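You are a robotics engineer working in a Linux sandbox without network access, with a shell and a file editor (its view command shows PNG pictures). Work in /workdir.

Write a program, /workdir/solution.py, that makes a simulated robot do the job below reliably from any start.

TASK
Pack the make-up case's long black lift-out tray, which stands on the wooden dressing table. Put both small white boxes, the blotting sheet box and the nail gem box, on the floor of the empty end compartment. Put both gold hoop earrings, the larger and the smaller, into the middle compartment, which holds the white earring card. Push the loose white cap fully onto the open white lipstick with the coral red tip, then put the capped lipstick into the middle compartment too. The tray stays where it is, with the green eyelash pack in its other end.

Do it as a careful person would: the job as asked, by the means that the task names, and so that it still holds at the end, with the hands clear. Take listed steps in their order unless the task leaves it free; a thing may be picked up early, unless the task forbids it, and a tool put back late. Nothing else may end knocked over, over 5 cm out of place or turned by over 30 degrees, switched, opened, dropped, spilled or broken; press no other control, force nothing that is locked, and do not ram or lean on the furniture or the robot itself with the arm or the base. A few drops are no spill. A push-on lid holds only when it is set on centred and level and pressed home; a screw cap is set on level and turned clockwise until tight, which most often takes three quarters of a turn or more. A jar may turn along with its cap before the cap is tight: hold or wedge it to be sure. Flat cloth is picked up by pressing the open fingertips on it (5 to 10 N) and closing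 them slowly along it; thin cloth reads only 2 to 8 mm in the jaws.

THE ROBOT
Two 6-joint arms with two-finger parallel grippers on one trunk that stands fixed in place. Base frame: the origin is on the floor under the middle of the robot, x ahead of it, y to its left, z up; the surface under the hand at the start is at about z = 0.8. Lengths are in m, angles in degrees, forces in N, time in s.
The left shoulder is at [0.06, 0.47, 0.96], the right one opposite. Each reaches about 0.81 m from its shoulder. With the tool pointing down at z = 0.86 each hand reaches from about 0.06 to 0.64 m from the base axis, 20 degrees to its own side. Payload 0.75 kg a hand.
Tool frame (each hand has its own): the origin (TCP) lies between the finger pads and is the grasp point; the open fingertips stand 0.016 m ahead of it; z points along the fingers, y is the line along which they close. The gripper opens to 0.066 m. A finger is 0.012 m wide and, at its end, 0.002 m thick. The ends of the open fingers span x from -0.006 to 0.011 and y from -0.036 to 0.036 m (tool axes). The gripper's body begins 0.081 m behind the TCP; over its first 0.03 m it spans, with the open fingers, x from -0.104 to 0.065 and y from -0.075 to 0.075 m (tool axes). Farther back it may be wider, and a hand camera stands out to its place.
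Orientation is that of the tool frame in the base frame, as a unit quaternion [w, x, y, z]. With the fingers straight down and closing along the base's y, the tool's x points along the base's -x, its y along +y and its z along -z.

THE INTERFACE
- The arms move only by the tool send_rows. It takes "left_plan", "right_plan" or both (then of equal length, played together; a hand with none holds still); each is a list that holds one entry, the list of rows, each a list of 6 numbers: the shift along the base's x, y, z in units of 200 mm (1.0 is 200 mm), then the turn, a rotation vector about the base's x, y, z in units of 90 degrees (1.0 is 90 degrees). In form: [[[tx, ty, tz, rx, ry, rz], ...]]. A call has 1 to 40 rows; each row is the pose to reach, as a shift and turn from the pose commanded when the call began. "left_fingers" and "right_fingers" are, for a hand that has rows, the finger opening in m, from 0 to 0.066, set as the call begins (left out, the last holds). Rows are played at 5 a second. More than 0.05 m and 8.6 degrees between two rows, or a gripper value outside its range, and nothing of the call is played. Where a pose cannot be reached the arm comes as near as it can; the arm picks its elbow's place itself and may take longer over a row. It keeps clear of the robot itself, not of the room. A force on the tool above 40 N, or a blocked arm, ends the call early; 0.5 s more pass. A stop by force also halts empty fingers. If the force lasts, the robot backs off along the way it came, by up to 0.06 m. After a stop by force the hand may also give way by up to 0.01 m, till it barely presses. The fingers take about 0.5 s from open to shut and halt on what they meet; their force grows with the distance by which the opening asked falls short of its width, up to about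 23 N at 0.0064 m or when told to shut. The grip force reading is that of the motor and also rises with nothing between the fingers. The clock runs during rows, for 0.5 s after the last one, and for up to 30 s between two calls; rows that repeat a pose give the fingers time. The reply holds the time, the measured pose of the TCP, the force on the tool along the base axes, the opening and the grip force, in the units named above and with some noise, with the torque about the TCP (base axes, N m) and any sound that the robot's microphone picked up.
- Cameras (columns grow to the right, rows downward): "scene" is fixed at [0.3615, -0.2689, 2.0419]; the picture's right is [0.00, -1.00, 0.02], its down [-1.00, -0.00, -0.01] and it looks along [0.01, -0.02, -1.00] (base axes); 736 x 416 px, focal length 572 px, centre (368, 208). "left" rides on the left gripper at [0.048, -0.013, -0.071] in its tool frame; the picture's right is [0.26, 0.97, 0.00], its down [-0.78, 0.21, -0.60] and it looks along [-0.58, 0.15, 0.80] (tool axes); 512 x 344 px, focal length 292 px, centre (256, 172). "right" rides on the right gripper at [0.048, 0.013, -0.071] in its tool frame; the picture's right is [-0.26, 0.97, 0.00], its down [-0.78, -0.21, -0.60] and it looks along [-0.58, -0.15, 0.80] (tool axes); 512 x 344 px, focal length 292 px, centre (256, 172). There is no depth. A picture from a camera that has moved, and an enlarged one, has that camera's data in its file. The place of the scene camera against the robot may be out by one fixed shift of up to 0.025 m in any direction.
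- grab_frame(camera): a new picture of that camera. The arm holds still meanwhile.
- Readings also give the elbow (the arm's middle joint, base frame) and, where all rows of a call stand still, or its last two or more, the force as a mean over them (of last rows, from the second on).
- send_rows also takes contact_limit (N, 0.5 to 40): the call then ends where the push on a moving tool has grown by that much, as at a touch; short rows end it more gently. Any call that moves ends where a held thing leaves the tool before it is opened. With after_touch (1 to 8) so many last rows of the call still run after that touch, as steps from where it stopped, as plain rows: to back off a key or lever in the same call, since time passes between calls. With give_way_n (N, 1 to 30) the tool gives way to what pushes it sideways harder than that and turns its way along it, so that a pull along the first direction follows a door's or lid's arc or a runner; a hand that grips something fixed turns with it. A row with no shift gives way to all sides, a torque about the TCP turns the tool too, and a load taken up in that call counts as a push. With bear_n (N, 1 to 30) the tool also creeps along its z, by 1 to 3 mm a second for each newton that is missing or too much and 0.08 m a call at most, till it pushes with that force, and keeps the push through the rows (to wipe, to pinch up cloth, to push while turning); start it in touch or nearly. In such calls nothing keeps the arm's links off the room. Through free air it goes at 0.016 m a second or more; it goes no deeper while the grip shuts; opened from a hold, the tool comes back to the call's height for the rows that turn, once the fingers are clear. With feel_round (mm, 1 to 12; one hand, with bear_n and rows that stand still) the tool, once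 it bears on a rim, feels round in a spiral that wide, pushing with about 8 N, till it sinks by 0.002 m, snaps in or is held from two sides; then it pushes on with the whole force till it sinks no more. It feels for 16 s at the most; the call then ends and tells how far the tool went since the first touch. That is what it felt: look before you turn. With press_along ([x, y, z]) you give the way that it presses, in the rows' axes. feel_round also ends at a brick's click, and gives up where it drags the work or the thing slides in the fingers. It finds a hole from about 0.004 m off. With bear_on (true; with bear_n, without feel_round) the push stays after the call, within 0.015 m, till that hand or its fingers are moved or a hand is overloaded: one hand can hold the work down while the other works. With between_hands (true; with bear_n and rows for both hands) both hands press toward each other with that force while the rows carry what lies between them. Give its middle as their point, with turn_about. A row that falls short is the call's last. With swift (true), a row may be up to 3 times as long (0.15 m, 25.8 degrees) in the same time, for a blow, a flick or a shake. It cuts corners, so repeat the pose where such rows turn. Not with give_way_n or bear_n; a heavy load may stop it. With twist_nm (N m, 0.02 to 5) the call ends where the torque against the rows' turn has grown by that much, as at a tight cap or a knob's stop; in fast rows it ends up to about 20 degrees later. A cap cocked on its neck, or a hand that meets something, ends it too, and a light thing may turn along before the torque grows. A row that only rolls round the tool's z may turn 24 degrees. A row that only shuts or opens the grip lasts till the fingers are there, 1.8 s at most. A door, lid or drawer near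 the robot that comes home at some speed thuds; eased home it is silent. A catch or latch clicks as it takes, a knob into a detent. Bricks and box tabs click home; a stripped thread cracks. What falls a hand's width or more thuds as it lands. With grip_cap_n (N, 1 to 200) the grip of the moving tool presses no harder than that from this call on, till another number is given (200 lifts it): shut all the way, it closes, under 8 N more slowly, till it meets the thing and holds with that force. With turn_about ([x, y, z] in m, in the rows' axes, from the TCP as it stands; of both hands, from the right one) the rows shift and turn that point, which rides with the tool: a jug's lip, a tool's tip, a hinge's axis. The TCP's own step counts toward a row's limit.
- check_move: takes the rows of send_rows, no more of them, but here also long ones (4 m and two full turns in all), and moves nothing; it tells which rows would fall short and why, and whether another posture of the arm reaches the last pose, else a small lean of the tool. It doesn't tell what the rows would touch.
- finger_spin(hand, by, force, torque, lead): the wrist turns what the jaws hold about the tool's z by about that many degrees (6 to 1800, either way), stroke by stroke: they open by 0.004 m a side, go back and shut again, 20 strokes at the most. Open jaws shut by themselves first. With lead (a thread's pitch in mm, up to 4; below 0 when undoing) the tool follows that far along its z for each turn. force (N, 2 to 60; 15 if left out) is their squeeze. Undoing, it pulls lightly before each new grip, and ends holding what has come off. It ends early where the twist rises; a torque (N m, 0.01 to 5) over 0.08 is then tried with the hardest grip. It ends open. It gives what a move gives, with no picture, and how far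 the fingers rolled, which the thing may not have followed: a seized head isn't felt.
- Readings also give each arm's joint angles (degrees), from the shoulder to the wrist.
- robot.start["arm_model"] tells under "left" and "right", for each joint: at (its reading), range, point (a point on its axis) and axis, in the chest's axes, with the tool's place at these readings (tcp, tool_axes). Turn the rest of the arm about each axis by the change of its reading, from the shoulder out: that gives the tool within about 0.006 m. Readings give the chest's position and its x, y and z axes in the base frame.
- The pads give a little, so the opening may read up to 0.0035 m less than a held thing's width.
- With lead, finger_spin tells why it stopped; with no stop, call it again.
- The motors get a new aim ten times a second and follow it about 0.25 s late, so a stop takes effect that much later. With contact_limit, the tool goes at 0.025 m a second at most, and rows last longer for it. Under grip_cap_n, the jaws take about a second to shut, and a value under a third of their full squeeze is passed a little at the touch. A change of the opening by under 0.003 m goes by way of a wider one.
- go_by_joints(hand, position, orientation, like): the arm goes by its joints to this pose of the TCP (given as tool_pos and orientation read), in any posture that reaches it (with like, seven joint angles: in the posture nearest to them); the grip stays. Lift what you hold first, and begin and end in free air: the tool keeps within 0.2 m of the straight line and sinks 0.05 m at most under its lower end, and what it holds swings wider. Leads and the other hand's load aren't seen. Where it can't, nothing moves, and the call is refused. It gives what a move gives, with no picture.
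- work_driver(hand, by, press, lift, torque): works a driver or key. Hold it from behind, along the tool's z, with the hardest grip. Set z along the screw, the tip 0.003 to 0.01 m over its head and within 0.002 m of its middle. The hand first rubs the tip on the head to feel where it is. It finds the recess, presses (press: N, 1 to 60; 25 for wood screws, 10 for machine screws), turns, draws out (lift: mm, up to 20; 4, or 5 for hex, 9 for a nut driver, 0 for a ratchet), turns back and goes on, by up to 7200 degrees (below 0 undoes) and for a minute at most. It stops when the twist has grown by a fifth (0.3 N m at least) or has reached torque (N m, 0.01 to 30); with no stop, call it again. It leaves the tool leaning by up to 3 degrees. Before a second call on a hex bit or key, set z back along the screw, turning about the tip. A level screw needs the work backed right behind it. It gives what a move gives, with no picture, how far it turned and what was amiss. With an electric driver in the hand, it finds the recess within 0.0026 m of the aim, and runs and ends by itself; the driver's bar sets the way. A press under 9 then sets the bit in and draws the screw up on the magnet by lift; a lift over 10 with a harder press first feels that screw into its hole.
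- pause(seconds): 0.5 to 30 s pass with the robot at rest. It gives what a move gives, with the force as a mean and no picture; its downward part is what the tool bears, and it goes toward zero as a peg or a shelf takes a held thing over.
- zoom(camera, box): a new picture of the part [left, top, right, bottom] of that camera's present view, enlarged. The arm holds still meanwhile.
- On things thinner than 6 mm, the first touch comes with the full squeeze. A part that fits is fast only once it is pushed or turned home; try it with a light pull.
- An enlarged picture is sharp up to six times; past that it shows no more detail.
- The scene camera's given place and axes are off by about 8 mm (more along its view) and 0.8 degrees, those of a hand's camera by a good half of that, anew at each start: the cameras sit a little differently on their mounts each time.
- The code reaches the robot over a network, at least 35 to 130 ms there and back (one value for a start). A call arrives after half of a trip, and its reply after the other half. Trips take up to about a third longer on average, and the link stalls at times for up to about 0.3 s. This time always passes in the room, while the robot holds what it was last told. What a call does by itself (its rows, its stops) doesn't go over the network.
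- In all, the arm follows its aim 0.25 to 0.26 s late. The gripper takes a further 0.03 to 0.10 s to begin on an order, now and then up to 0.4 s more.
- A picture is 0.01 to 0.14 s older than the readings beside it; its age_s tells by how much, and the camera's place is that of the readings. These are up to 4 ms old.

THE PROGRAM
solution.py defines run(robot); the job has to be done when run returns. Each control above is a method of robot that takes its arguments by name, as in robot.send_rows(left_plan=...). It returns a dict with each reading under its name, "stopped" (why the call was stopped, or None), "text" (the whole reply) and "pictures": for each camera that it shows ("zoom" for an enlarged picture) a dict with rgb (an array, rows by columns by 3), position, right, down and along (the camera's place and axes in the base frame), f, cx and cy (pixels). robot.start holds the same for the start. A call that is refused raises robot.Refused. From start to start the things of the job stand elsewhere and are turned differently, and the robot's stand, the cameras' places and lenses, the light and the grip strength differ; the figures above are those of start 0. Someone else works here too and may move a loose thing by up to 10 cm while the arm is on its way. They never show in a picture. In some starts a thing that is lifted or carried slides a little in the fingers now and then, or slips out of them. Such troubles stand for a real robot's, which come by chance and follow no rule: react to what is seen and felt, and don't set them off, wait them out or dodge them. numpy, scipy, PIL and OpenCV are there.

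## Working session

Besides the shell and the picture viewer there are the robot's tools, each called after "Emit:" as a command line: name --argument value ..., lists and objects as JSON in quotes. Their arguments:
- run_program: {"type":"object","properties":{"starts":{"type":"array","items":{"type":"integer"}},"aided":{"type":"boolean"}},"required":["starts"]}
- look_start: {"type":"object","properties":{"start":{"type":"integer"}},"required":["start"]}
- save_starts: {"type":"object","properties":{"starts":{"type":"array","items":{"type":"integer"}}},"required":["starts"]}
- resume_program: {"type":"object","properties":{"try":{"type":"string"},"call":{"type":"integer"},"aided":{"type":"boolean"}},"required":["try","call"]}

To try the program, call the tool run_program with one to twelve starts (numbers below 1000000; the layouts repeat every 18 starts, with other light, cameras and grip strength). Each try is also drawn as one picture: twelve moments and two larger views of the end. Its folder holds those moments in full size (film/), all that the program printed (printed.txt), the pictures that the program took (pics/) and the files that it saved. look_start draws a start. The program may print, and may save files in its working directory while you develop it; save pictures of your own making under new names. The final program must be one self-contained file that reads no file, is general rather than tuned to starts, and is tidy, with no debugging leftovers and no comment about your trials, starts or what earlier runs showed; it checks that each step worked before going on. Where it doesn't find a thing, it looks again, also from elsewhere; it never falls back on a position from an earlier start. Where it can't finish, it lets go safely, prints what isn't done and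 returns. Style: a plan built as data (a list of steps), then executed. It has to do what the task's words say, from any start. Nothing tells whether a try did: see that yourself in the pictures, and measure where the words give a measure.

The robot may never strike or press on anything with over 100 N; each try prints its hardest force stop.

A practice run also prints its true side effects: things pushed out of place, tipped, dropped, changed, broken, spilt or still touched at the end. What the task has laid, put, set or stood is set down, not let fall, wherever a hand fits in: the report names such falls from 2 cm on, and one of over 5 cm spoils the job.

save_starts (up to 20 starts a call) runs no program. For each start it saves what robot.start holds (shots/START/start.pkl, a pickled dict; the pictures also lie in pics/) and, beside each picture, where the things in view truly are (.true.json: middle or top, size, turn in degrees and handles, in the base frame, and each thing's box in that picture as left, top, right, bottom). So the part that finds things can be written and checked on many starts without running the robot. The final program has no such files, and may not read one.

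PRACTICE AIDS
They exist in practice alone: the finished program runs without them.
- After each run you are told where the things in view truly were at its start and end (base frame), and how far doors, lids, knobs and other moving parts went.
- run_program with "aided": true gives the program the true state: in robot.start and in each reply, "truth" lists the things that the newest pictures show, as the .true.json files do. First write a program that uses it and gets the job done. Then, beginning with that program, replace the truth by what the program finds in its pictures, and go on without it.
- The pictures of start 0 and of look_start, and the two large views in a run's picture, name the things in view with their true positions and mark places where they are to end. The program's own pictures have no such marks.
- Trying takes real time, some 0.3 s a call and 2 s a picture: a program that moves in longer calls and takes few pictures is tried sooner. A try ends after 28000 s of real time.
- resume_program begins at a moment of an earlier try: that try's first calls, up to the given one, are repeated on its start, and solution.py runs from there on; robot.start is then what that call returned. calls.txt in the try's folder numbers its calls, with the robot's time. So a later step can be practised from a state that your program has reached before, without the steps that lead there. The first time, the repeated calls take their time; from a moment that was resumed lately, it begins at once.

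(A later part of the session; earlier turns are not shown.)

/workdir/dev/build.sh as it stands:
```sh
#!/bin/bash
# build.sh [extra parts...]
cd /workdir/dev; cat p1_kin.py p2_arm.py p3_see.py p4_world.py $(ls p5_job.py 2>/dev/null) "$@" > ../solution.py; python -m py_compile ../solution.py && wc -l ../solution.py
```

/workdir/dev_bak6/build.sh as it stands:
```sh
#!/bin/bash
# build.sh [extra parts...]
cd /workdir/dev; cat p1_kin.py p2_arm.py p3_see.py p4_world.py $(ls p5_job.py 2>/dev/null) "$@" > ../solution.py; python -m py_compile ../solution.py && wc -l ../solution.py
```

Emit:
run_program --starts '[100,101,102,103,104,105,106,107,108,109]'

```text
start 100: the program ran to its end; ended at 443 s after 294 calls; force stops 0; side effects: none; picture: runs/031_start100/film.png
truly, at the start (base frame, m): blotting sheet box middle [0.33, 0.244, 0.811], turned 31.0 degrees; lift-out tray card compartment top [0.36, 0.038, 0.803], turned -109.0 degrees; nail gem box middle [0.445, 0.191, 0.811], turned -100.0 degrees; hoop earring middle [0.507, -0.386, 0.802], turned -41.0 degrees; lift-out tray jewellery compartment top [0.321, -0.075, 0.803], turned -109.0 degrees; hoop earring middle [0.528, 0.091, 0.802], turned 47.0 degrees; lipstick middle [0.447, -0.303, 0.833], turned -148.0 degrees; lift-out tray middle [0.321, -0.075, 0.826], turned -109.0 degrees; make-up case left latch middle [0.532, -0.134, 1.267], turned to -0.0 degrees (shut 0.0, open 120.0); earring card middle [0.347, -0.084, 0.803], turned -95.0 degrees; lipstick cap middle [0.27, -0.3, 0.823], turned -90.0 degrees; bronzer compact lid middle [0.54, 0.2, 0.813], turned to -0.0 degrees (shut 0.0, open 120.0); bronzer compact middle [0.54, 0.2, 0.804], turned -90.0 degrees; false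 eyelash pack middle [0.282, -0.188, 0.812], turned -107.0 degrees; make-up case plain lid middle [0.672, -0.229, 1.139], turned to -0.0 degrees (shut 0.0, open 92.0); make-up case handle lid middle [0.672, -0.032, 1.14], turned to -0.0 degrees (shut 0.0, open 92.0)
truly, at the end (base frame, m): blotting sheet box middle [0.399, 0.024, 0.814], turned -109.0 degrees; lift-out tray card compartment top [0.358, 0.038, 0.803], turned -109.0 degrees; nail gem box middle [0.342, 0.051, 0.814], turned -108.0 degrees; hoop earring middle [0.348, -0.062, 0.805], turned 127.0 degrees; lift-out tray jewellery compartment top [0.32, -0.075, 0.803], turned -109.0 degrees; hoop earring middle [0.343, -0.088, 0.808], turned 65.0 degrees; lipstick middle [0.276, -0.08, 0.836], turned -1.0 degrees; lipstick cap middle [0.276, -0.08, 0.853], turned -106.0 degrees; false eyelash pack middle [0.282, -0.187, 0.812], turned -107.0 degrees; lift-out tray middle [0.32, -0.075, 0.826], turned -109.0 degrees; earring card middle [0.347, -0.084, 0.803], turned -95.0 degrees
truly, parts that move: make-up case left latch turns from 0 (shut) to 120 (open) degrees: -0 at the start, -0 to -0 on the way, -0 at the end; bronzer compact lid turns from 0 (shut) to 120 (open) degrees: -0 at the start, -0 to -0 on the way, -0 at the end; make-up case plain lid turns from 0 (shut) to 92 (open) degrees: -0 at the start, -0 to -0 on the way, -0 at the end; make-up case handle lid turns from 0 (shut) to 92 (open) degrees: -0 at the start, -0 to -0 on the way, -0 at the end; make-up case handle turns from 0 (shut) to 88 (open) degrees: 0 at the start, 0 to 0 on the way, 0 at the end
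The tray is packed.

start 101: the program ran to its end; ended at 592 s after 381 calls; force stops 0; side effects: none; picture: runs/031_start101/film.png
truly, at the start (base frame, m): blotting sheet box middle [0.448, 0.368, 0.811], turned -52.0 degrees; lift-out tray card compartment top [0.409, 0.082, 0.803], turned -102.0 degrees; nail gem box middle [0.458, 0.241, 0.811], turned 177.0 degrees; hoop earring middle [0.489, -0.292, 0.802], turned -10.0 degrees; lift-out tray jewellery compartment top [0.385, -0.035, 0.803], turned -102.0 degrees; hoop earring middle [0.591, 0.123, 0.802], turned -165.0 degrees; lipstick middle [0.387, -0.388, 0.833], turned -147.0 degrees; false eyelash pack middle [0.361, -0.152, 0.812], turned -100.0 degrees; lipstick cap middle [0.32, -0.25, 0.823], turned -90.0 degrees; lift-out tray middle [0.385, -0.035, 0.826], turned -102.0 degrees; earring card middle [0.412, -0.041, 0.803], turned -88.0 degrees; make-up case left latch middle [0.582, -0.084, 1.267], turned to -0.0 degrees (shut 0.0, open 120.0); make-up case plain lid middle [0.722, -0.179, 1.139], turned to -0.0 degrees (shut 0.0, open 92.0); make-up case handle lid middle [0.722, 0.018, 1.14], turned to -0.0 degrees (shut 0.0, open 92.0); make-up case middle [0.722, -0.082, 0.965], turned 0.0 degrees; bronzer compact lid middle [0.59, 0.25, 0.813], turned to -0.0 degrees (shut 0.0, open 120.0)
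truly, at the end (base frame, m): blotting sheet box middle [0.429, 0.078, 0.814], turned -102.0 degrees; lift-out tray card compartment top [0.409, 0.081, 0.803], turned -102.0 degrees; nail gem box middle [0.367, 0.091, 0.814], turned 78.0 degrees; hoop earring middle [0.407, -0.048, 0.805], turned -16.0 degrees; lift-out tray jewellery compartment top [0.386, -0.035, 0.803], turned -102.0 degrees; hoop earring middle [0.437, 0.03, 0.842], turned -177.0 degrees; lipstick middle [0.345, -0.051, 0.836], turned -98.0 degrees; lipstick cap middle [0.345, -0.051, 0.853], turned -70.0 degrees; false eyelash pack middle [0.362, -0.152, 0.812], turned -100.0 degrees; lift-out tray middle [0.386, -0.035, 0.826], turned -102.0 degrees; earring card middle [0.413, -0.042, 0.803], turned -88.0 degrees
truly, parts that move: make-up case left latch turns from 0 (shut) to 120 (open) degrees: -0 at the start, -0 to -0 on the way, -0 at the end; make-up case plain lid turns from 0 (shut) to 92 (open) degrees: -0 at the start, -0 to -0 on the way, -0 at the end; make-up case handle lid turns from 0 (shut) to 92 (open) degrees: -0 at the start, -0 to -0 on the way, -0 at the end; bronzer compact lid turns from 0 (shut) to 120 (open) degrees: -0 at the start, -0 to -0 on the way, -0 at the end; straightener arm turns from 0 (shut) to 7 (open) degrees: -0 at the start, -0 to -0 on the way, -0 at the end
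While trying to push the first box aside: the fingers met something behind the first box.
While trying to put the second hoop into the middle compartment: the second hoop isn't in the hand.
The tray is packed.

start 102: the program ran to its end; ended at 396 s after 267 calls; force stops 0; side effects: none; picture: runs/031_start102/film.png
truly, at the start (base frame, m): blotting sheet box middle [0.372, 0.252, 0.811], turned -60.0 degrees; lift-out tray card compartment top [0.375, 0.031, 0.803], turned -94.0 degrees; nail gem box middle [0.479, 0.189, 0.811], turned 33.0 degrees; hoop earring middle [0.645, -0.345, 0.802], turned -28.0 degrees; lift-out tray jewellery compartment top [0.367, -0.088, 0.803], turned -94.0 degrees; hoop earring middle [0.527, 0.074, 0.802], turned -61.0 degrees; lipstick middle [0.315, -0.385, 0.833], turned -59.0 degrees; lift-out tray middle [0.367, -0.088, 0.826], turned -94.0 degrees; earring card middle [0.395, -0.09, 0.803], turned -80.0 degrees; false eyelash pack middle [0.359, -0.207, 0.812], turned -92.0 degrees; make-up case left latch middle [0.582, -0.134, 1.267], turned to -0.0 degrees (shut 0.0, open 120.0); make-up case plain lid middle [0.722, -0.229, 1.139], turned to -0.0 degrees (shut 0.0, open 92.0); bronzer compact lid middle [0.59, 0.2, 0.813], turned to -0.0 degrees (shut 0.0, open 120.0); bronzer compact middle [0.59, 0.2, 0.804], turned -90.0 degrees; make-up case upper handle-side tray middle [0.722, -0.068, 1.045], slid to 0.0 (shut 0.0, open 0.115); make-up case handle lid middle [0.722, -0.032, 1.14], turned to -0.0 degrees (shut 0.0, open 92.0)
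truly, at the end (base frame, m): blotting sheet box middle [0.417, 0.027, 0.814], turned -93.0 degrees; lift-out tray card compartment top [0.373, 0.031, 0.803], turned -93.0 degrees; nail gem box middle [0.354, 0.037, 0.814], turned -94.0 degrees; hoop earring middle [0.388, -0.073, 0.805], turned -48.0 degrees; lift-out tray jewellery compartment top [0.366, -0.088, 0.803], turned -93.0 degrees; hoop earring middle [0.367, -0.07, 0.808], turned -60.0 degrees; lipstick middle [0.325, -0.106, 0.836], turned -34.0 degrees; lipstick cap middle [0.325, -0.106, 0.853], turned -95.0 degrees; false eyelash pack middle [0.359, -0.206, 0.812], turned -91.0 degrees; lift-out tray middle [0.366, -0.088, 0.826], turned -93.0 degrees; earring card middle [0.394, -0.089, 0.803], turned -80.0 degrees
truly, parts that move: make-up case left latch turns from 0 (shut) to 120 (open) degrees: -0 at the start, -0 to -0 on the way, -0 at the end; make-up case plain lid turns from 0 (shut) to 92 (open) degrees: -0 at the start, -0 to -0 on the way, -0 at the end; bronzer compact lid turns from 0 (shut) to 120 (open) degrees: -0 at the start, -0 to -0 on the way, -0 at the end; make-up case upper handle-side tray slides from 0 (shut) to 115 (open) mm: 0 at the start, 0 to 0 on the way, 0 at the end; make-up case handle lid turns from 0 (shut) to 92 (open) degrees: -0 at the start, -0 to -0 on the way, -0 at the end
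The tray is packed.

start 103: the program ran to its end; ended at 445 s after 289 calls; force stops 0; side effects: none; picture: runs/031_start103/film.png
truly, at the start (base frame, m): blotting sheet box middle [0.319, 0.188, 0.811], turned -11.0 degrees; lift-out tray card compartment top [0.35, 0.039, 0.803], turned -91.0 degrees; nail gem box middle [0.427, 0.18, 0.811], turned -178.0 degrees; hoop earring middle [0.614, -0.471, 0.802], turned -24.0 degrees; lift-out tray jewellery compartment top [0.347, -0.08, 0.803], turned -91.0 degrees; hoop earring middle [0.498, 0.017, 0.802], turned -12.0 degrees; lipstick middle [0.35, -0.501, 0.833], turned 130.0 degrees; lift-out tray middle [0.347, -0.08, 0.826], turned -91.0 degrees; earring card middle [0.375, -0.081, 0.803], turned -77.0 degrees; lipstick cap middle [0.32, -0.35, 0.823], turned -90.0 degrees; false eyelash pack middle [0.344, -0.199, 0.812], turned -89.0 degrees; make-up case left latch middle [0.582, -0.184, 1.267], turned to -0.0 degrees (shut 0.0, open 120.0); make-up case plain lid middle [0.722, -0.279, 1.139], turned to -0.0 degrees (shut 0.0, open 92.0); bronzer compact lid middle [0.59, 0.15, 0.813], turned to -0.0 degrees (shut 0.0, open 120.0); bronzer compact middle [0.59, 0.15, 0.804], turned -90.0 degrees; make-up case upper handle-side tray middle [0.722, -0.118, 1.045], slid to 0.0 (shut 0.0, open 0.115)
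truly, at the end (base frame, m): blotting sheet box middle [0.328, 0.041, 0.814], turned -92.0 degrees; lift-out tray card compartment top [0.348, 0.039, 0.803], turned -91.0 degrees; nail gem box middle [0.391, 0.038, 0.814], turned 89.0 degrees; hoop earring middle [0.374, -0.062, 0.805], turned 96.0 degrees; lift-out tray jewellery compartment top [0.345, -0.08, 0.803], turned -91.0 degrees; hoop earring middle [0.369, -0.088, 0.808], turned 6.0 degrees; lipstick middle [0.306, -0.102, 0.836], turned -173.0 degrees; lipstick cap middle [0.306, -0.102, 0.853], turned -62.0 degrees; false eyelash pack middle [0.343, -0.199, 0.812], turned -89.0 degrees; lift-out tray middle [0.345, -0.08, 0.826], turned -91.0 degrees; earring card middle [0.374, -0.08, 0.803], turned -77.0 degrees
truly, parts that move: make-up case left latch turns from 0 (shut) to 120 (open) degrees: -0 at the start, -0 to -0 on the way, -0 at the end; make-up case plain lid turns from 0 (shut) to 92 (open) degrees: -0 at the start, -0 to -0 on the way, -0 at the end; bronzer compact lid turns from 0 (shut) to 120 (open) degrees: -0 at the start, -0 to -0 on the way, -0 at the end; make-up case upper handle-side tray slides from 0 (shut) to 115 (open) mm: 0 at the start, 0 to 0 on the way, 0 at the end; make-up case handle lid turns from 0 (shut) to 92 (open) degrees: -0 at the start, -0 to -0 on the way, -0 at the end
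The tray is packed.

start 104: the program ran to its end; ended at 443 s after 297 calls; force stops 0; side effects: none; picture: runs/031_start104/film.png
truly, at the start (base frame, m): blotting sheet box middle [0.343, 0.249, 0.811], turned 16.0 degrees; lift-out tray card compartment top [0.372, 0.075, 0.803], turned -90.0 degrees; nail gem box middle [0.478, 0.302, 0.811], turned -141.0 degrees; hoop earring middle [0.48, -0.321, 0.802], turned -104.0 degrees; lift-out tray jewellery compartment top [0.371, -0.044, 0.803], turned -90.0 degrees; hoop earring middle [0.527, 0.125, 0.802], turned 92.0 degrees; lipstick middle [0.473, -0.265, 0.833], turned -73.0 degrees; lipstick cap middle [0.32, -0.25, 0.823], turned -90.0 degrees; false eyelash pack middle [0.37, -0.163, 0.812], turned -88.0 degrees; lift-out tray middle [0.371, -0.044, 0.826], turned -90.0 degrees; earring card middle [0.399, -0.044, 0.803], turned -76.0 degrees; make-up case left latch middle [0.582, -0.084, 1.267], turned to -0.0 degrees (shut 0.0, open 120.0); make-up case plain lid middle [0.722, -0.179, 1.139], turned to -0.0 degrees (shut 0.0, open 92.0); make-up case middle [0.722, -0.082, 0.965], turned 0.0 degrees; make-up case handle lid middle [0.722, 0.018, 1.14], turned to -0.0 degrees (shut 0.0, open 92.0); bronzer compact lid middle [0.59, 0.25, 0.813], turned to -0.0 degrees (shut 0.0, open 120.0)
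truly, at the end (base frame, m): blotting sheet box middle [0.352, 0.081, 0.814], turned -91.0 degrees; lift-out tray card compartment top [0.371, 0.075, 0.803], turned -90.0 degrees; nail gem box middle [0.415, 0.073, 0.814], turned 90.0 degrees; hoop earring middle [0.395, -0.049, 0.808], turned -90.0 degrees; lift-out tray jewellery compartment top [0.371, -0.044, 0.803], turned -90.0 degrees; hoop earring middle [0.399, -0.019, 0.805], turned 122.0 degrees; lipstick middle [0.334, -0.014, 0.836], turned -74.0 degrees; lipstick cap middle [0.334, -0.014, 0.853], turned 2.0 degrees; false eyelash pack middle [0.37, -0.163, 0.812], turned -88.0 degrees; lift-out tray middle [0.371, -0.044, 0.826], turned -90.0 degrees; earring card middle [0.399, -0.044, 0.803], turned -76.0 degrees
truly, parts that move: make-up case left latch turns from 0 (shut) to 120 (open) degrees: -0 at the start, -0 to -0 on the way, -0 at the end; make-up case plain lid turns from 0 (shut) to 92 (open) degrees: -0 at the start, -0 to -0 on the way, -0 at the end; make-up case handle lid turns from 0 (shut) to 92 (open) degrees: -0 at the start, -0 to -0 on the way, -0 at the end; bronzer compact lid turns from 0 (shut) to 120 (open) degrees: -0 at the start, -0 to -0 on the way, -0 at the end
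While trying to put the first box into the end compartment: the first box isn't seen where it was.
The tray is packed.

start 105: the program ran to its end; ended at 564 s after 340 calls; force stops 0; side effects: none; picture: runs/031_start105/film.png
truly, at the start (base frame, m): blotting sheet box middle [0.259, 0.327, 0.811], turned -45.0 degrees; lift-out tray card compartment top [0.346, 0.155, 0.803], turned -103.0 degrees; nail gem box middle [0.419, 0.297, 0.811], turned -25.0 degrees; hoop earring middle [0.548, -0.359, 0.802], turned 146.0 degrees; lift-out tray jewellery compartment top [0.319, 0.039, 0.803], turned -103.0 degrees; hoop earring middle [0.564, 0.066, 0.802], turned -104.0 degrees; lipstick middle [0.326, -0.383, 0.833], turned 1.0 degrees; lift-out tray middle [0.319, 0.039, 0.826], turned -103.0 degrees; lipstick cap middle [0.27, -0.3, 0.823], turned -90.0 degrees; earring card middle [0.346, 0.033, 0.803], turned -89.0 degrees; false eyelash pack middle [0.292, -0.077, 0.812], turned -101.0 degrees; make-up case left latch middle [0.532, -0.134, 1.267], turned to -0.0 degrees (shut 0.0, open 120.0); bronzer compact lid middle [0.54, 0.2, 0.813], turned to -0.0 degrees (shut 0.0, open 120.0); bronzer compact middle [0.54, 0.2, 0.804], turned -90.0 degrees; make-up case plain lid middle [0.672, -0.229, 1.139], turned to -0.0 degrees (shut 0.0, open 92.0); make-up case upper handle-side tray middle [0.672, -0.068, 1.045], slid to 0.0 (shut 0.0, open 0.115)
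truly, at the end (base frame, m): blotting sheet box middle [0.324, 0.159, 0.814], turned -102.0 degrees; lift-out tray card compartment top [0.344, 0.156, 0.803], turned -103.0 degrees; nail gem box middle [0.386, 0.143, 0.814], turned -103.0 degrees; hoop earring middle [0.338, 0.02, 0.805], turned 8.0 degrees; lift-out tray jewellery compartment top [0.318, 0.04, 0.803], turned -103.0 degrees; hoop earring middle [0.341, 0.042, 0.808], turned -23.0 degrees; lipstick middle [0.276, 0.023, 0.836], turned 49.0 degrees; lipstick cap middle [0.276, 0.023, 0.853], turned -68.0 degrees; false eyelash pack middle [0.291, -0.076, 0.812], turned -101.0 degrees; lift-out tray middle [0.318, 0.04, 0.826], turned -103.0 degrees; earring card middle [0.345, 0.034, 0.803], turned -88.0 degrees
truly, parts that move: make-up case left latch turns from 0 (shut) to 120 (open) degrees: -0 at the start, -0 to -0 on the way, -0 at the end; bronzer compact lid turns from 0 (shut) to 120 (open) degrees: -0 at the start, -0 to -0 on the way, -0 at the end; make-up case plain lid turns from 0 (shut) to 92 (open) degrees: -0 at the start, -0 to -0 on the way, -0 at the end; make-up case upper handle-side tray slides from 0 (shut) to 115 (open) mm: 0 at the start, 0 to 0 on the way, 0 at the end; make-up case handle lid turns from 0 (shut) to 92 (open) degrees: -0 at the start, -0 to -0 on the way, -0 at the end; straightener arm turns from 0 (shut) to 7 (open) degrees: -0 at the start, -0 to -0 on the way, -0 at the end
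The tray is packed.

start 106: the program ran to its end; ended at 529 s after 350 calls; force stops 0; side effects: none; picture: runs/031_start106/film.png
truly, at the start (base frame, m): blotting sheet box middle [0.347, 0.307, 0.811], turned -38.0 degrees; lift-out tray card compartment top [0.275, -0.186, 0.803], turned 91.0 degrees; nail gem box middle [0.36, 0.175, 0.811], turned -76.0 degrees; hoop earring middle [0.345, -0.318, 0.802], turned -78.0 degrees; lift-out tray jewellery compartment top [0.273, -0.067, 0.803], turned 91.0 degrees; hoop earring middle [0.452, 0.209, 0.802], turned 162.0 degrees; lipstick middle [0.401, -0.244, 0.833], turned 24.0 degrees; lipstick cap middle [0.27, -0.3, 0.823], turned -90.0 degrees; false eyelash pack middle [0.271, 0.052, 0.812], turned 93.0 degrees; lift-out tray middle [0.273, -0.067, 0.826], turned 91.0 degrees; make-up case left latch middle [0.532, -0.134, 1.267], turned to -0.0 degrees (shut 0.0, open 120.0); earring card middle [0.245, -0.068, 0.803], turned 105.0 degrees; make-up case plain lid middle [0.672, -0.229, 1.139], turned to -0.0 degrees (shut 0.0, open 92.0); make-up case middle [0.672, -0.132, 0.965], turned 0.0 degrees; make-up case handle lid middle [0.672, -0.032, 1.14], turned to -0.0 degrees (shut 0.0, open 92.0); bronzer compact lid middle [0.54, 0.2, 0.813], turned to -0.0 degrees (shut 0.0, open 120.0)
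truly, at the end (base frame, m): blotting sheet box middle [0.254, -0.185, 0.814], turned -90.0 degrees; lift-out tray card compartment top [0.274, -0.187, 0.803], turned 91.0 degrees; nail gem box middle [0.317, -0.186, 0.814], turned -89.0 degrees; hoop earring middle [0.252, -0.056, 0.805], turned -82.0 degrees; lift-out tray jewellery compartment top [0.272, -0.068, 0.803], turned 91.0 degrees; hoop earring middle [0.247, -0.079, 0.808], turned -172.0 degrees; lipstick middle [0.313, -0.044, 0.836], turned 10.0 degrees; earring card middle [0.245, -0.068, 0.803], turned 105.0 degrees; lift-out tray middle [0.272, -0.068, 0.826], turned 91.0 degrees; lipstick cap middle [0.313, -0.044, 0.853], turned -16.0 degrees; false eyelash pack middle [0.271, 0.051, 0.812], turned 93.0 degrees
truly, parts that move: make-up case left latch turns from 0 (shut) to 120 (open) degrees: -0 at the start, -0 to -0 on the way, -0 at the end; make-up case plain lid turns from 0 (shut) to 92 (open) degrees: -0 at the start, -0 to -0 on the way, -0 at the end; make-up case handle lid turns from 0 (shut) to 92 (open) degrees: -0 at the start, -0 to -0 on the way, -0 at the end; bronzer compact lid turns from 0 (shut) to 120 (open) degrees: -0 at the start, -0 to -0 on the way, -0 at the end; make-up case handle turns from 0 (shut) to 88 (open) degrees: 0 at the start, 0 to 0 on the way, 0 at the end
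While trying to put the second box into the end compartment: the second box isn't seen where it was.
The tray is packed.

start 107: the program ran to its end; ended at 523 s after 317 calls; force stops 0; side effects: none; picture: runs/031_start107/film.png
truly, at the start (base frame, m): blotting sheet box middle [0.258, 0.141, 0.811], turned -180.0 degrees; lift-out tray card compartment top [0.358, -0.024, 0.803], turned -91.0 degrees; nail gem box middle [0.384, 0.14, 0.811], turned -16.0 degrees; hoop earring middle [0.492, -0.526, 0.802], turned -76.0 degrees; lift-out tray jewellery compartment top [0.356, -0.143, 0.803], turned -91.0 degrees; hoop earring middle [0.513, 0.022, 0.802], turned -126.0 degrees; lipstick middle [0.309, -0.39, 0.833], turned -76.0 degrees; lift-out tray middle [0.356, -0.143, 0.826], turned -91.0 degrees; make-up case left latch middle [0.532, -0.184, 1.267], turned to -0.0 degrees (shut 0.0, open 120.0); earring card middle [0.384, -0.144, 0.803], turned -77.0 degrees; false eyelash pack middle [0.354, -0.262, 0.812], turned -89.0 degrees; bronzer compact lid middle [0.54, 0.15, 0.813], turned to -0.0 degrees (shut 0.0, open 120.0); make-up case plain lid middle [0.672, -0.279, 1.139], turned to -0.0 degrees (shut 0.0, open 92.0); bronzer compact middle [0.54, 0.15, 0.804], turned -90.0 degrees; make-up case upper plain-side tray middle [0.672, -0.243, 1.045], slid to 0.0 (shut 0.0, open 0.115); make-up case handle lid middle [0.672, -0.082, 1.14], turned to -0.0 degrees (shut 0.0, open 92.0)
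truly, at the end (base frame, m): blotting sheet box middle [0.4, -0.026, 0.814], turned 90.0 degrees; lift-out tray card compartment top [0.356, -0.024, 0.803], turned -90.0 degrees; nail gem box middle [0.336, -0.024, 0.814], turned -90.0 degrees; hoop earring middle [0.377, -0.127, 0.808], turned 71.0 degrees; lift-out tray jewellery compartment top [0.355, -0.142, 0.803], turned -90.0 degrees; hoop earring middle [0.357, -0.152, 0.805], turned 13.0 degrees; lipstick middle [0.317, -0.117, 0.836], turned -33.0 degrees; lipstick cap middle [0.317, -0.117, 0.853], turned -61.0 degrees; lift-out tray middle [0.355, -0.142, 0.826], turned -90.0 degrees; false eyelash pack middle [0.354, -0.262, 0.812], turned -89.0 degrees; earring card middle [0.383, -0.145, 0.803], turned -77.0 degrees
truly, parts that move: make-up case left latch turns from 0 (shut) to 120 (open) degrees: -0 at the start, -0 to -0 on the way, -0 at the end; bronzer compact lid turns from 0 (shut) to 120 (open) degrees: -0 at the start, -0 to -0 on the way, -0 at the end; make-up case plain lid turns from 0 (shut) to 92 (open) degrees: -0 at the start, -0 to -0 on the way, -0 at the end; make-up case upper plain-side tray slides from 0 (shut) to 115 (open) mm: 0 at the start, 0 to 0 on the way, 0 at the end; make-up case handle lid turns from 0 (shut) to 92 (open) degrees: -0 at the start, -0 to -0 on the way, -0 at the end; make-up case handle turns from 0 (shut) to 88 (open) degrees: 0 at the start, 0 to 0 on the way, 0 at the end
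While trying to put the first hoop into the middle compartment: stopped in row 27 (left hand): the held thing left the tool; the commanded pose is now the measured one.
The tray is packed.

start 108: the program ran to its end; ended at 377 s after 261 calls; force stops 0; side effects: none; picture: runs/031_start108/film.png
truly, at the start (base frame, m): blotting sheet box middle [0.338, -0.121, 0.811], turned -26.0 degrees; lift-out tray card compartment top [0.346, -0.497, 0.803], turned 96.0 degrees; nail gem box middle [0.465, -0.012, 0.811], turned -116.0 degrees; hoop earring middle [0.447, -0.719, 0.802], turned 176.0 degrees; lift-out tray jewellery compartment top [0.334, -0.379, 0.803], turned 96.0 degrees; hoop earring middle [0.614, -0.264, 0.802], turned 33.0 degrees; lipstick middle [0.395, -0.719, 0.833], turned -56.0 degrees; make-up case left latch middle [0.582, -0.484, 1.267], turned to -0.0 degrees (shut 0.0, open 120.0); false eyelash pack middle [0.322, -0.261, 0.812], turned 98.0 degrees; lift-out tray middle [0.334, -0.379, 0.826], turned 96.0 degrees; earring card middle [0.306, -0.382, 0.803], turned 110.0 degrees; rinsing bowl middle [0.59, -0.01, 0.828], turned -90.0 degrees; bronzer compact lid middle [0.59, -0.15, 0.813], turned to -0.0 degrees (shut 0.0, open 120.0); bronzer compact middle [0.59, -0.15, 0.804], turned -90.0 degrees; eyeshadow palette lid middle [0.656, -0.542, 1.052], turned to -0.0 degrees (shut 0.0, open 120.0); lipstick cap middle [0.32, -0.65, 0.823], turned -90.0 degrees
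truly, at the end (base frame, m): blotting sheet box middle [0.387, -0.493, 0.814], turned -85.0 degrees; lift-out tray card compartment top [0.344, -0.498, 0.803], turned 95.0 degrees; nail gem box middle [0.324, -0.498, 0.814], turned -85.0 degrees; hoop earring middle [0.307, -0.368, 0.808], turned 175.0 degrees; lift-out tray jewellery compartment top [0.333, -0.38, 0.803], turned 95.0 degrees; hoop earring middle [0.309, -0.391, 0.805], turned -11.0 degrees; lipstick middle [0.373, -0.397, 0.836], turned -5.0 degrees; false eyelash pack middle [0.322, -0.261, 0.812], turned 97.0 degrees; earring card middle [0.305, -0.381, 0.803], turned 109.0 degrees; lift-out tray middle [0.333, -0.38, 0.826], turned 95.0 degrees; lipstick cap middle [0.373, -0.397, 0.853], turned -35.0 degrees
truly, parts that move: make-up case left latch turns from 0 (shut) to 120 (open) degrees: -0 at the start, -0 to -0 on the way, -0 at the end; bronzer compact lid turns from 0 (shut) to 120 (open) degrees: -0 at the start, -0 to -0 on the way, -0 at the end; eyeshadow palette lid turns from 0 (shut) to 120 (open) degrees: -0 at the start, -0 to -0 on the way, -0 at the end; make-up case handle lid turns from 0 (shut) to 92 (open) degrees: -0 at the start, -0 to -0 on the way, -0 at the end; make-up case plain lid turns from 0 (shut) to 92 (open) degrees: -0 at the start, -0 to -0 on the way, -0 at the end; straightener arm turns from 0 (shut) to 7 (open) degrees: -0 at the start, -0 to -0 on the way, -0 at the end
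The tray is packed.

start 109: the program ran to its end; ended at 450 s after 285 calls; force stops 0; side effects: none; picture: runs/031_start109/film.png
truly, at the start (base frame, m): blotting sheet box middle [0.309, 0.293, 0.811], turned 160.0 degrees; lift-out tray card compartment top [0.354, 0.142, 0.803], turned -99.0 degrees; nail gem box middle [0.427, 0.452, 0.811], turned 64.0 degrees; hoop earring middle [0.499, -0.341, 0.802], turned -79.0 degrees; lift-out tray jewellery compartment top [0.335, 0.025, 0.803], turned -99.0 degrees; hoop earring middle [0.526, 0.204, 0.802], turned -97.0 degrees; lipstick middle [0.33, -0.276, 0.833], turned -17.0 degrees; lift-out tray middle [0.335, 0.025, 0.826], turned -99.0 degrees; earring card middle [0.363, 0.021, 0.803], turned -85.0 degrees; false eyelash pack middle [0.316, -0.093, 0.812], turned -97.0 degrees; lipstick cap middle [0.27, -0.2, 0.823], turned -90.0 degrees; make-up case left latch middle [0.532, -0.034, 1.267], turned to -0.0 degrees (shut 0.0, open 120.0); bronzer compact lid middle [0.54, 0.3, 0.813], turned to -0.0 degrees (shut 0.0, open 120.0); bronzer compact middle [0.54, 0.3, 0.804], turned -90.0 degrees; make-up case handle lid middle [0.672, 0.068, 1.14], turned to -0.0 degrees (shut 0.0, open 92.0); brow gel cap middle [0.63, 0.291, 0.808], turned 90.0 degrees
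truly, at the end (base frame, m): blotting sheet box middle [0.396, 0.135, 0.814], turned 81.0 degrees; lift-out tray card compartment top [0.354, 0.142, 0.803], turned -99.0 degrees; nail gem box middle [0.336, 0.146, 0.814], turned -99.0 degrees; hoop earring middle [0.359, 0.009, 0.805], turned -5.0 degrees; lift-out tray jewellery compartment top [0.335, 0.025, 0.803], turned -99.0 degrees; hoop earring middle [0.361, 0.035, 0.808], turned -69.0 degrees; lipstick middle [0.296, 0.006, 0.836], turned 21.0 degrees; lipstick cap middle [0.296, 0.006, 0.853], turned -65.0 degrees; false eyelash pack middle [0.317, -0.093, 0.812], turned -97.0 degrees; lift-out tray middle [0.335, 0.025, 0.826], turned -99.0 degrees; earring card middle [0.365, 0.021, 0.803], turned -85.0 degrees
truly, parts that move: make-up case left latch turns from 0 (shut) to 120 (open) degrees: -0 at the start, -0 to -0 on the way, -0 at the end; bronzer compact lid turns from 0 (shut) to 120 (open) degrees: -0 at the start, -0 to -0 on the way, -0 at the end; make-up case handle lid turns from 0 (shut) to 92 (open) degrees: -0 at the start, -0 to -0 on the way, -0 at the end; make-up case upper plain-side tray slides from 0 (shut) to 115 (open) mm: 0 at the start, 0 to 0 on the way, 0 at the end; make-up case plain lid turns from 0 (shut) to 92 (open) degrees: -0 at the start, -0 to -0 on the way, -0 at the end; straightener arm turns from 0 (shut) to 7 (open) degrees: -0 at the start, -0 to -0 on the way, -0 at the end
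The tray is packed.
```

View /workdir/runs/031_start101/film.png

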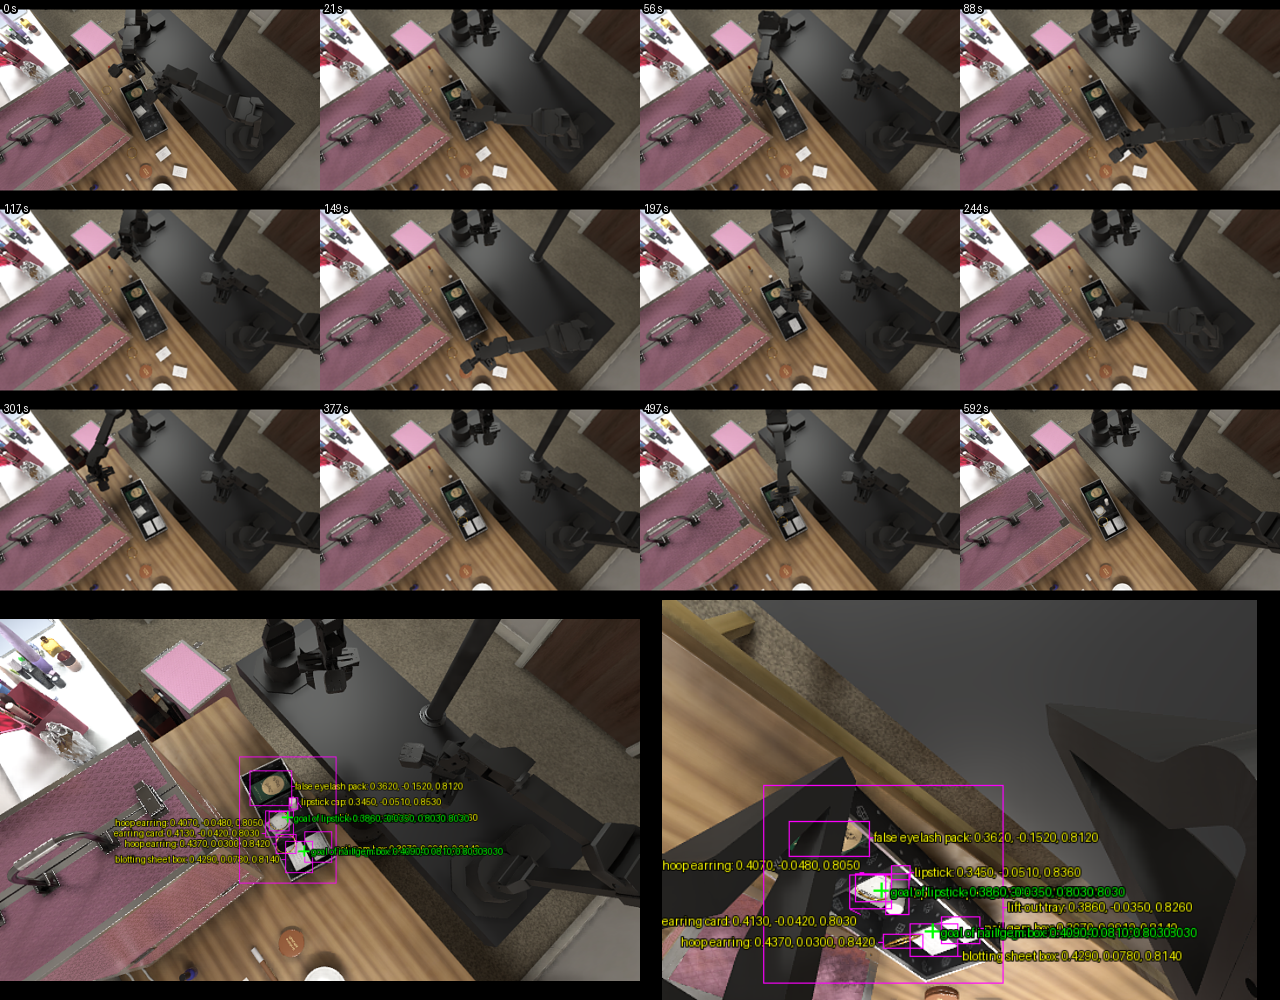

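```bash
cd /workdir/runs/031_start101; ls | head; ls pics | grep -v json | tr '\n' ' ' | cut -c1-3000; echo; sed -n 215,300p calls.txt | cut -c1-130
```

```text
calls.txt
film
film.png
pics
printed.txt
solution.py
000_left.png 000_right.png 000_scene.png 006_scene.png 007_zoom.png 008_zoom.png 009_zoom.png 010_zoom.png 013_left.png 017_left.png 019_left.png 022_left.png 024_left.png 026_left.png 029_left.png 031_left.png 035_right.png 039_right.png 041_right.png 044_right.png 048_right.png 050_right.png 052_right.png 055_right.png 059_left.png 062_left.png 064_left.png 068_right.png 071_right.png 075_left.png 079_right.png 081_right.png 085_right.png 089_left.png 091_left.png 093_left.png 097_left.png 122_left.png 124_left.png 126_left.png 131_left.png 142_left.png 146_right.png 148_right.png 151_left.png 156_left.png 168_left.png 170_left.png 175_left.png 187_left.png 189_left.png 191_left.png 194_left.png 215_left.png 219_right.png 221_right.png 224_right.png 252_right.png 256_left.png 258_left.png 261_left.png 282_left.png 284_left.png 286_left.png 290_right.png 292_right.png 295_left.png 297_left.png 301_right.png 304_right.png 334_right.png 336_right.png 338_right.png 340_right.png 343_zoom.png 351_zoom.png 352_right.png 357_right.png 366_zoom.png 368_zoom.png 382_right.png 384_right.png 387_left.png 389_left.png 393_right.png 396_left.png 398_left.png 401_right.png 403_right.png 405_right.png 409_left.png 412_right.png 414_right.png 417_left.png 420_right.png 423_right.png 425_right.png 

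215 327.3 s send_rows
216 328.5 s send_rows
217 330.1 s send_rows
218 330.2 s grab_frame
219 333.3 s send_rows
220 336.3 s send_rows
221 336.4 s grab_frame
222 338.7 s send_rows
223 338.8 s grab_frame
224 340.1 s send_rows
225 341.7 s send_rows
226 341.8 s grab_frame
227 343.1 s send_rows
228 344.3 s send_rows
229 345.5 s send_rows
230 346.5 s send_rows
231 347.4 s send_rows
232 349.6 s send_rows
233 351.5 s send_rows
234 353.1 s send_rows
235 354.5 s send_rows
236 355.6 s send_rows
237 356.8 s send_rows
238 358.4 s send_rows
239 360.1 s send_rows
240 361.5 s send_rows
241 362.6 s send_rows
242 363.6 s send_rows
243 365.4 s send_rows
244 366.6 s send_rows
245 368.8 s send_rows
246 368.9 s grab_frame
247 371.1 s send_rows
248 371.2 s grab_frame
249 373.0 s send_rows
250 373.1 s grab_frame
251 377.3 s send_rows
252 379.7 s send_rows
253 379.8 s grab_frame
254 381.9 s send_rows
255 381.9 s grab_frame
256 384.6 s send_rows
257 387.2 s send_rows
258 387.3 s grab_frame
259 391.6 s send_rows
260 391.7 s grab_frame
261 402.7 s send_rows
262 406.1 s send_rows
263 406.2 s grab_frame
264 407.6 s send_rows
265 409.2 s send_rows
266 409.3 s grab_frame
267 410.7 s send_rows
268 411.9 s send_rows
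269 413.1 s send_rows
270 414.0 s send_rows
271 416.0 s send_rows
272 417.7 s send_rows
273 419.1 s send_rows
274 420.5 s send_rows
275 421.7 s send_rows
276 423.1 s send_rows
277 424.5 s send_rows
278 425.7 s send_rows
279 426.8 s send_rows
280 427.8 s send_rows
281 429.4 s send_rows
282 431.9 s send_rows
283 433.3 s send_rows
284 434.4 s send_rows
285 435.6 s send_rows
286 437.0 s send_rows
287 438.3 s send_rows
288 439.7 s send_rows
289 440.9 s send_rows
290 442.2 s send_rows
291 444.2 s send_rows
292 445.4 s send_rows
293 447.6 s send_rows
294 447.6 s grab_frame
295 450.5 s send_rows
296 450.6 s grab_frame
297 453.3 s send_rows
298 453.4 s grab_frame
299 455.4 s send_rows
300 455.5 s grab_frame
```

```bash
cd /workdir/runs/031_start101/pics; python - <<'E'
import cv2,numpy as np
n='282_left 284_left 286_left 290_right 292_right 295_left 297_left 301_right 304_right 334_right 336_right 338_right'.split()
ims=[cv2.putText(cv2.imread(x+'.png'),x,(3,16),0,.6,(0,255,255),2) for x in n]
cv2.imwrite('/tmp/s.png',np.vstack([np.hstack(ims[i:i+3]) for i in range(0,12,3)]))
E
```

```text
(no output)
```

View /tmp/s.png

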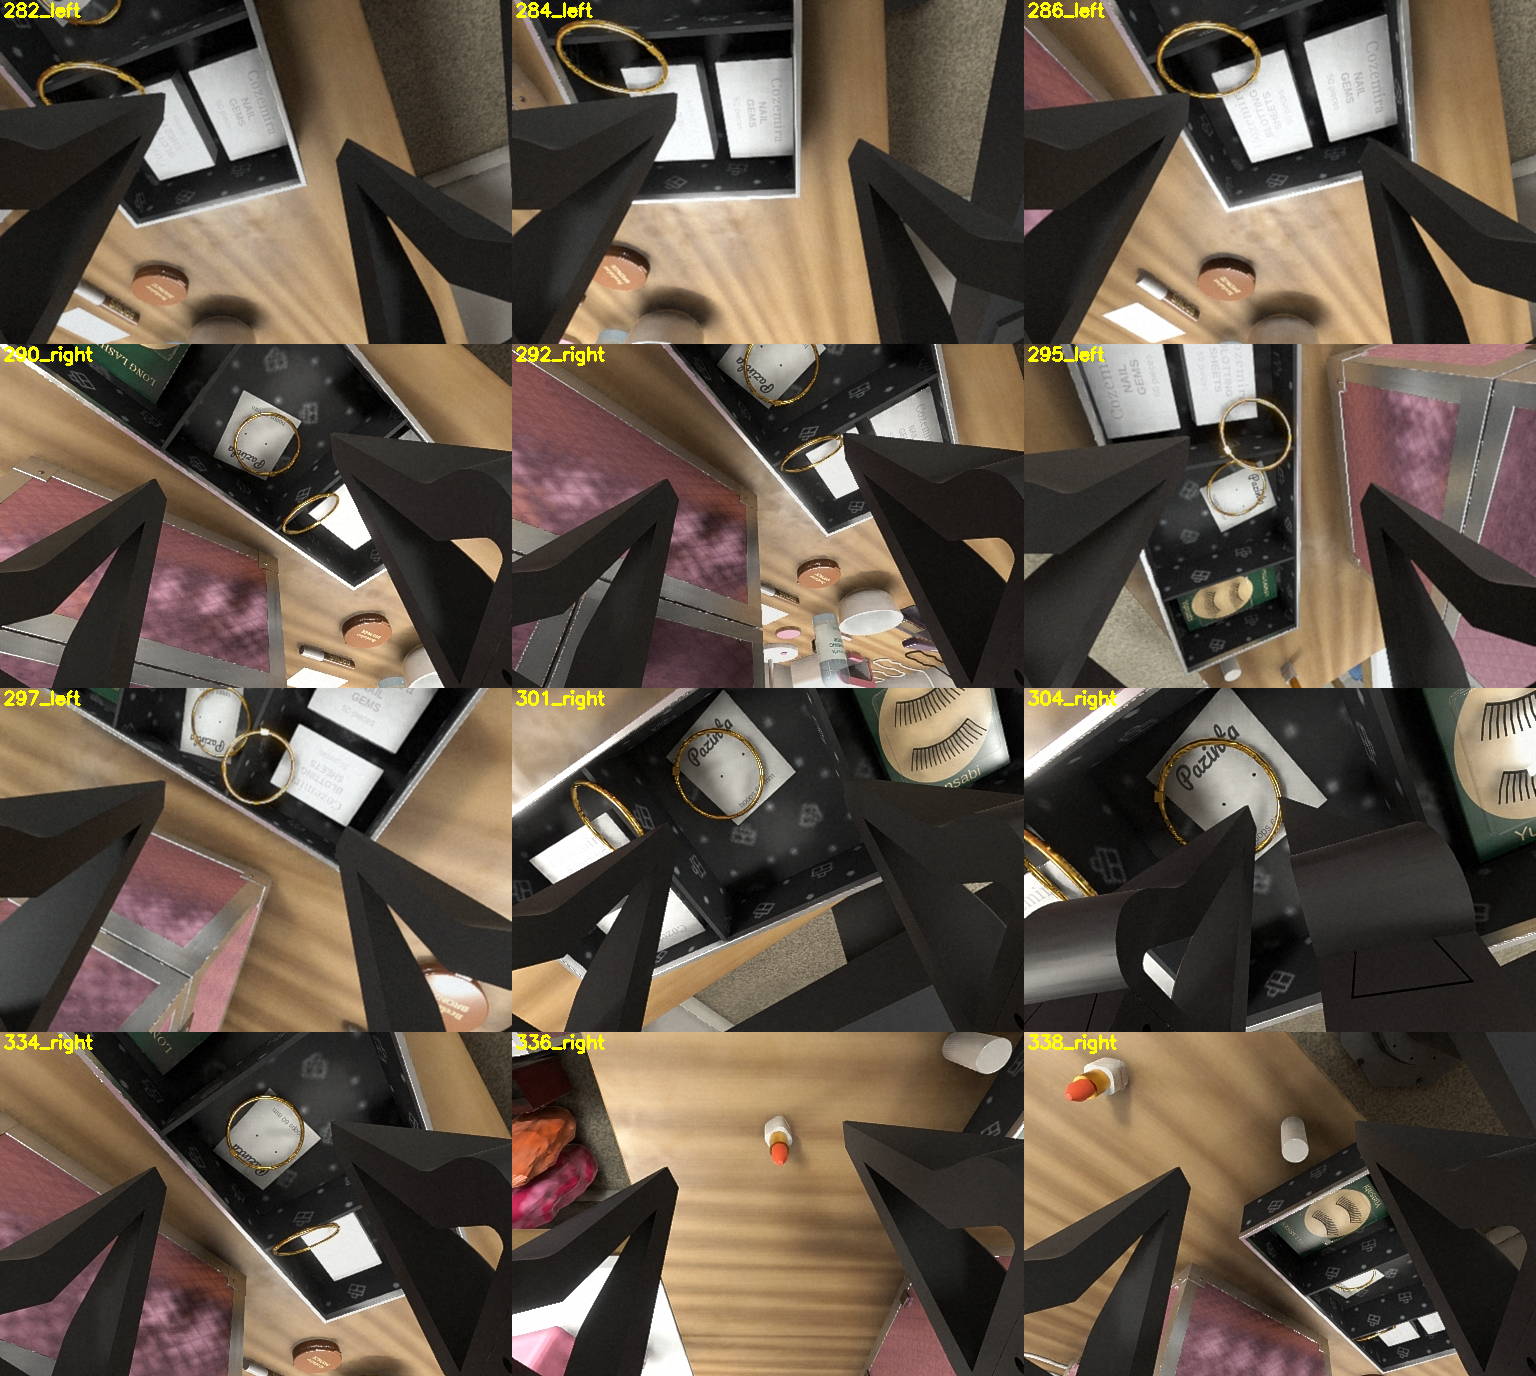

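```bash
cd /workdir/dev; cp ../solution.py /workdir/clean_031.py; ./build.sh hook.py hook2.py
```

```text
2008 ../solution.py
```

Emit:
run_program --starts '[101]' --aided true

```text
start 101: the program ran to its end; ended at 368 s after 235 calls; force stops 0; side effects: none; picture: runs/032_start101/film.png
truly, at the start (base frame, m): blotting sheet box middle [0.448, 0.368, 0.811], turned -52.0 degrees; lift-out tray card compartment top [0.409, 0.082, 0.803], turned -102.0 degrees; nail gem box middle [0.458, 0.241, 0.811], turned 177.0 degrees; hoop earring middle [0.489, -0.292, 0.802], turned -10.0 degrees; lift-out tray jewellery compartment top [0.385, -0.035, 0.803], turned -102.0 degrees; hoop earring middle [0.591, 0.123, 0.802], turned -165.0 degrees; lipstick middle [0.387, -0.388, 0.833], turned -147.0 degrees; false eyelash pack middle [0.361, -0.152, 0.812], turned -100.0 degrees; lipstick cap middle [0.32, -0.25, 0.823], turned -90.0 degrees; lift-out tray middle [0.385, -0.035, 0.826], turned -102.0 degrees; earring card middle [0.412, -0.041, 0.803], turned -88.0 degrees; make-up case left latch middle [0.582, -0.084, 1.267], turned to -0.0 degrees (shut 0.0, open 120.0); make-up case plain lid middle [0.722, -0.179, 1.139], turned to -0.0 degrees (shut 0.0, open 92.0); make-up case handle lid middle [0.722, 0.018, 1.14], turned to -0.0 degrees (shut 0.0, open 92.0); make-up case middle [0.722, -0.082, 0.965], turned 0.0 degrees; bronzer compact lid middle [0.59, 0.25, 0.813], turned to -0.0 degrees (shut 0.0, open 120.0)
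truly, at the end (base frame, m): blotting sheet box middle [0.388, 0.085, 0.814], turned -102.0 degrees; lift-out tray card compartment top [0.407, 0.082, 0.803], turned -101.0 degrees; nail gem box middle [0.45, 0.071, 0.814], turned 79.0 degrees; hoop earring middle [0.408, -0.03, 0.805], turned 39.0 degrees; lift-out tray jewellery compartment top [0.384, -0.035, 0.803], turned -101.0 degrees; hoop earring middle [0.684, 0.107, 0.802], turned -162.0 degrees; lipstick middle [0.387, -0.388, 0.833], turned -147.0 degrees; lipstick cap middle [0.32, -0.25, 0.823], turned -90.0 degrees; false eyelash pack middle [0.361, -0.151, 0.812], turned -99.0 degrees; lift-out tray middle [0.384, -0.035, 0.826], turned -101.0 degrees; earring card middle [0.412, -0.04, 0.803], turned -87.0 degrees
truly, parts that move: make-up case left latch turns from 0 (shut) to 120 (open) degrees: -0 at the start, -0 to -0 on the way, -0 at the end; make-up case plain lid turns from 0 (shut) to 92 (open) degrees: -0 at the start, -0 to -0 on the way, -0 at the end; make-up case handle lid turns from 0 (shut) to 92 (open) degrees: -0 at the start, -0 to -0 on the way, -0 at the end; bronzer compact lid turns from 0 (shut) to 120 (open) degrees: -0 at the start, -0 to -0 on the way, -0 at the end; straightener arm turns from 0 (shut) to 7 (open) degrees: -0 at the start, -0 to -0 on the way, -0 at the end
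While trying to put the second hoop into the middle compartment: the second hoop isn't seen where it was.
While trying to put the second hoop into the middle compartment: no hand can take the second hoop to its place.
While trying to put the second hoop into the middle compartment: no hand can take the second hoop to its place.
While trying to put the second hoop into the middle compartment: no hand can take the second hoop to its place.
While trying to put the second hoop into the middle compartment: no hand can take the second hoop to its place.
Not done: put the second hoop into the middle compartment; push the cap onto the lipstick; put the capped lipstick into the middle compartment
```

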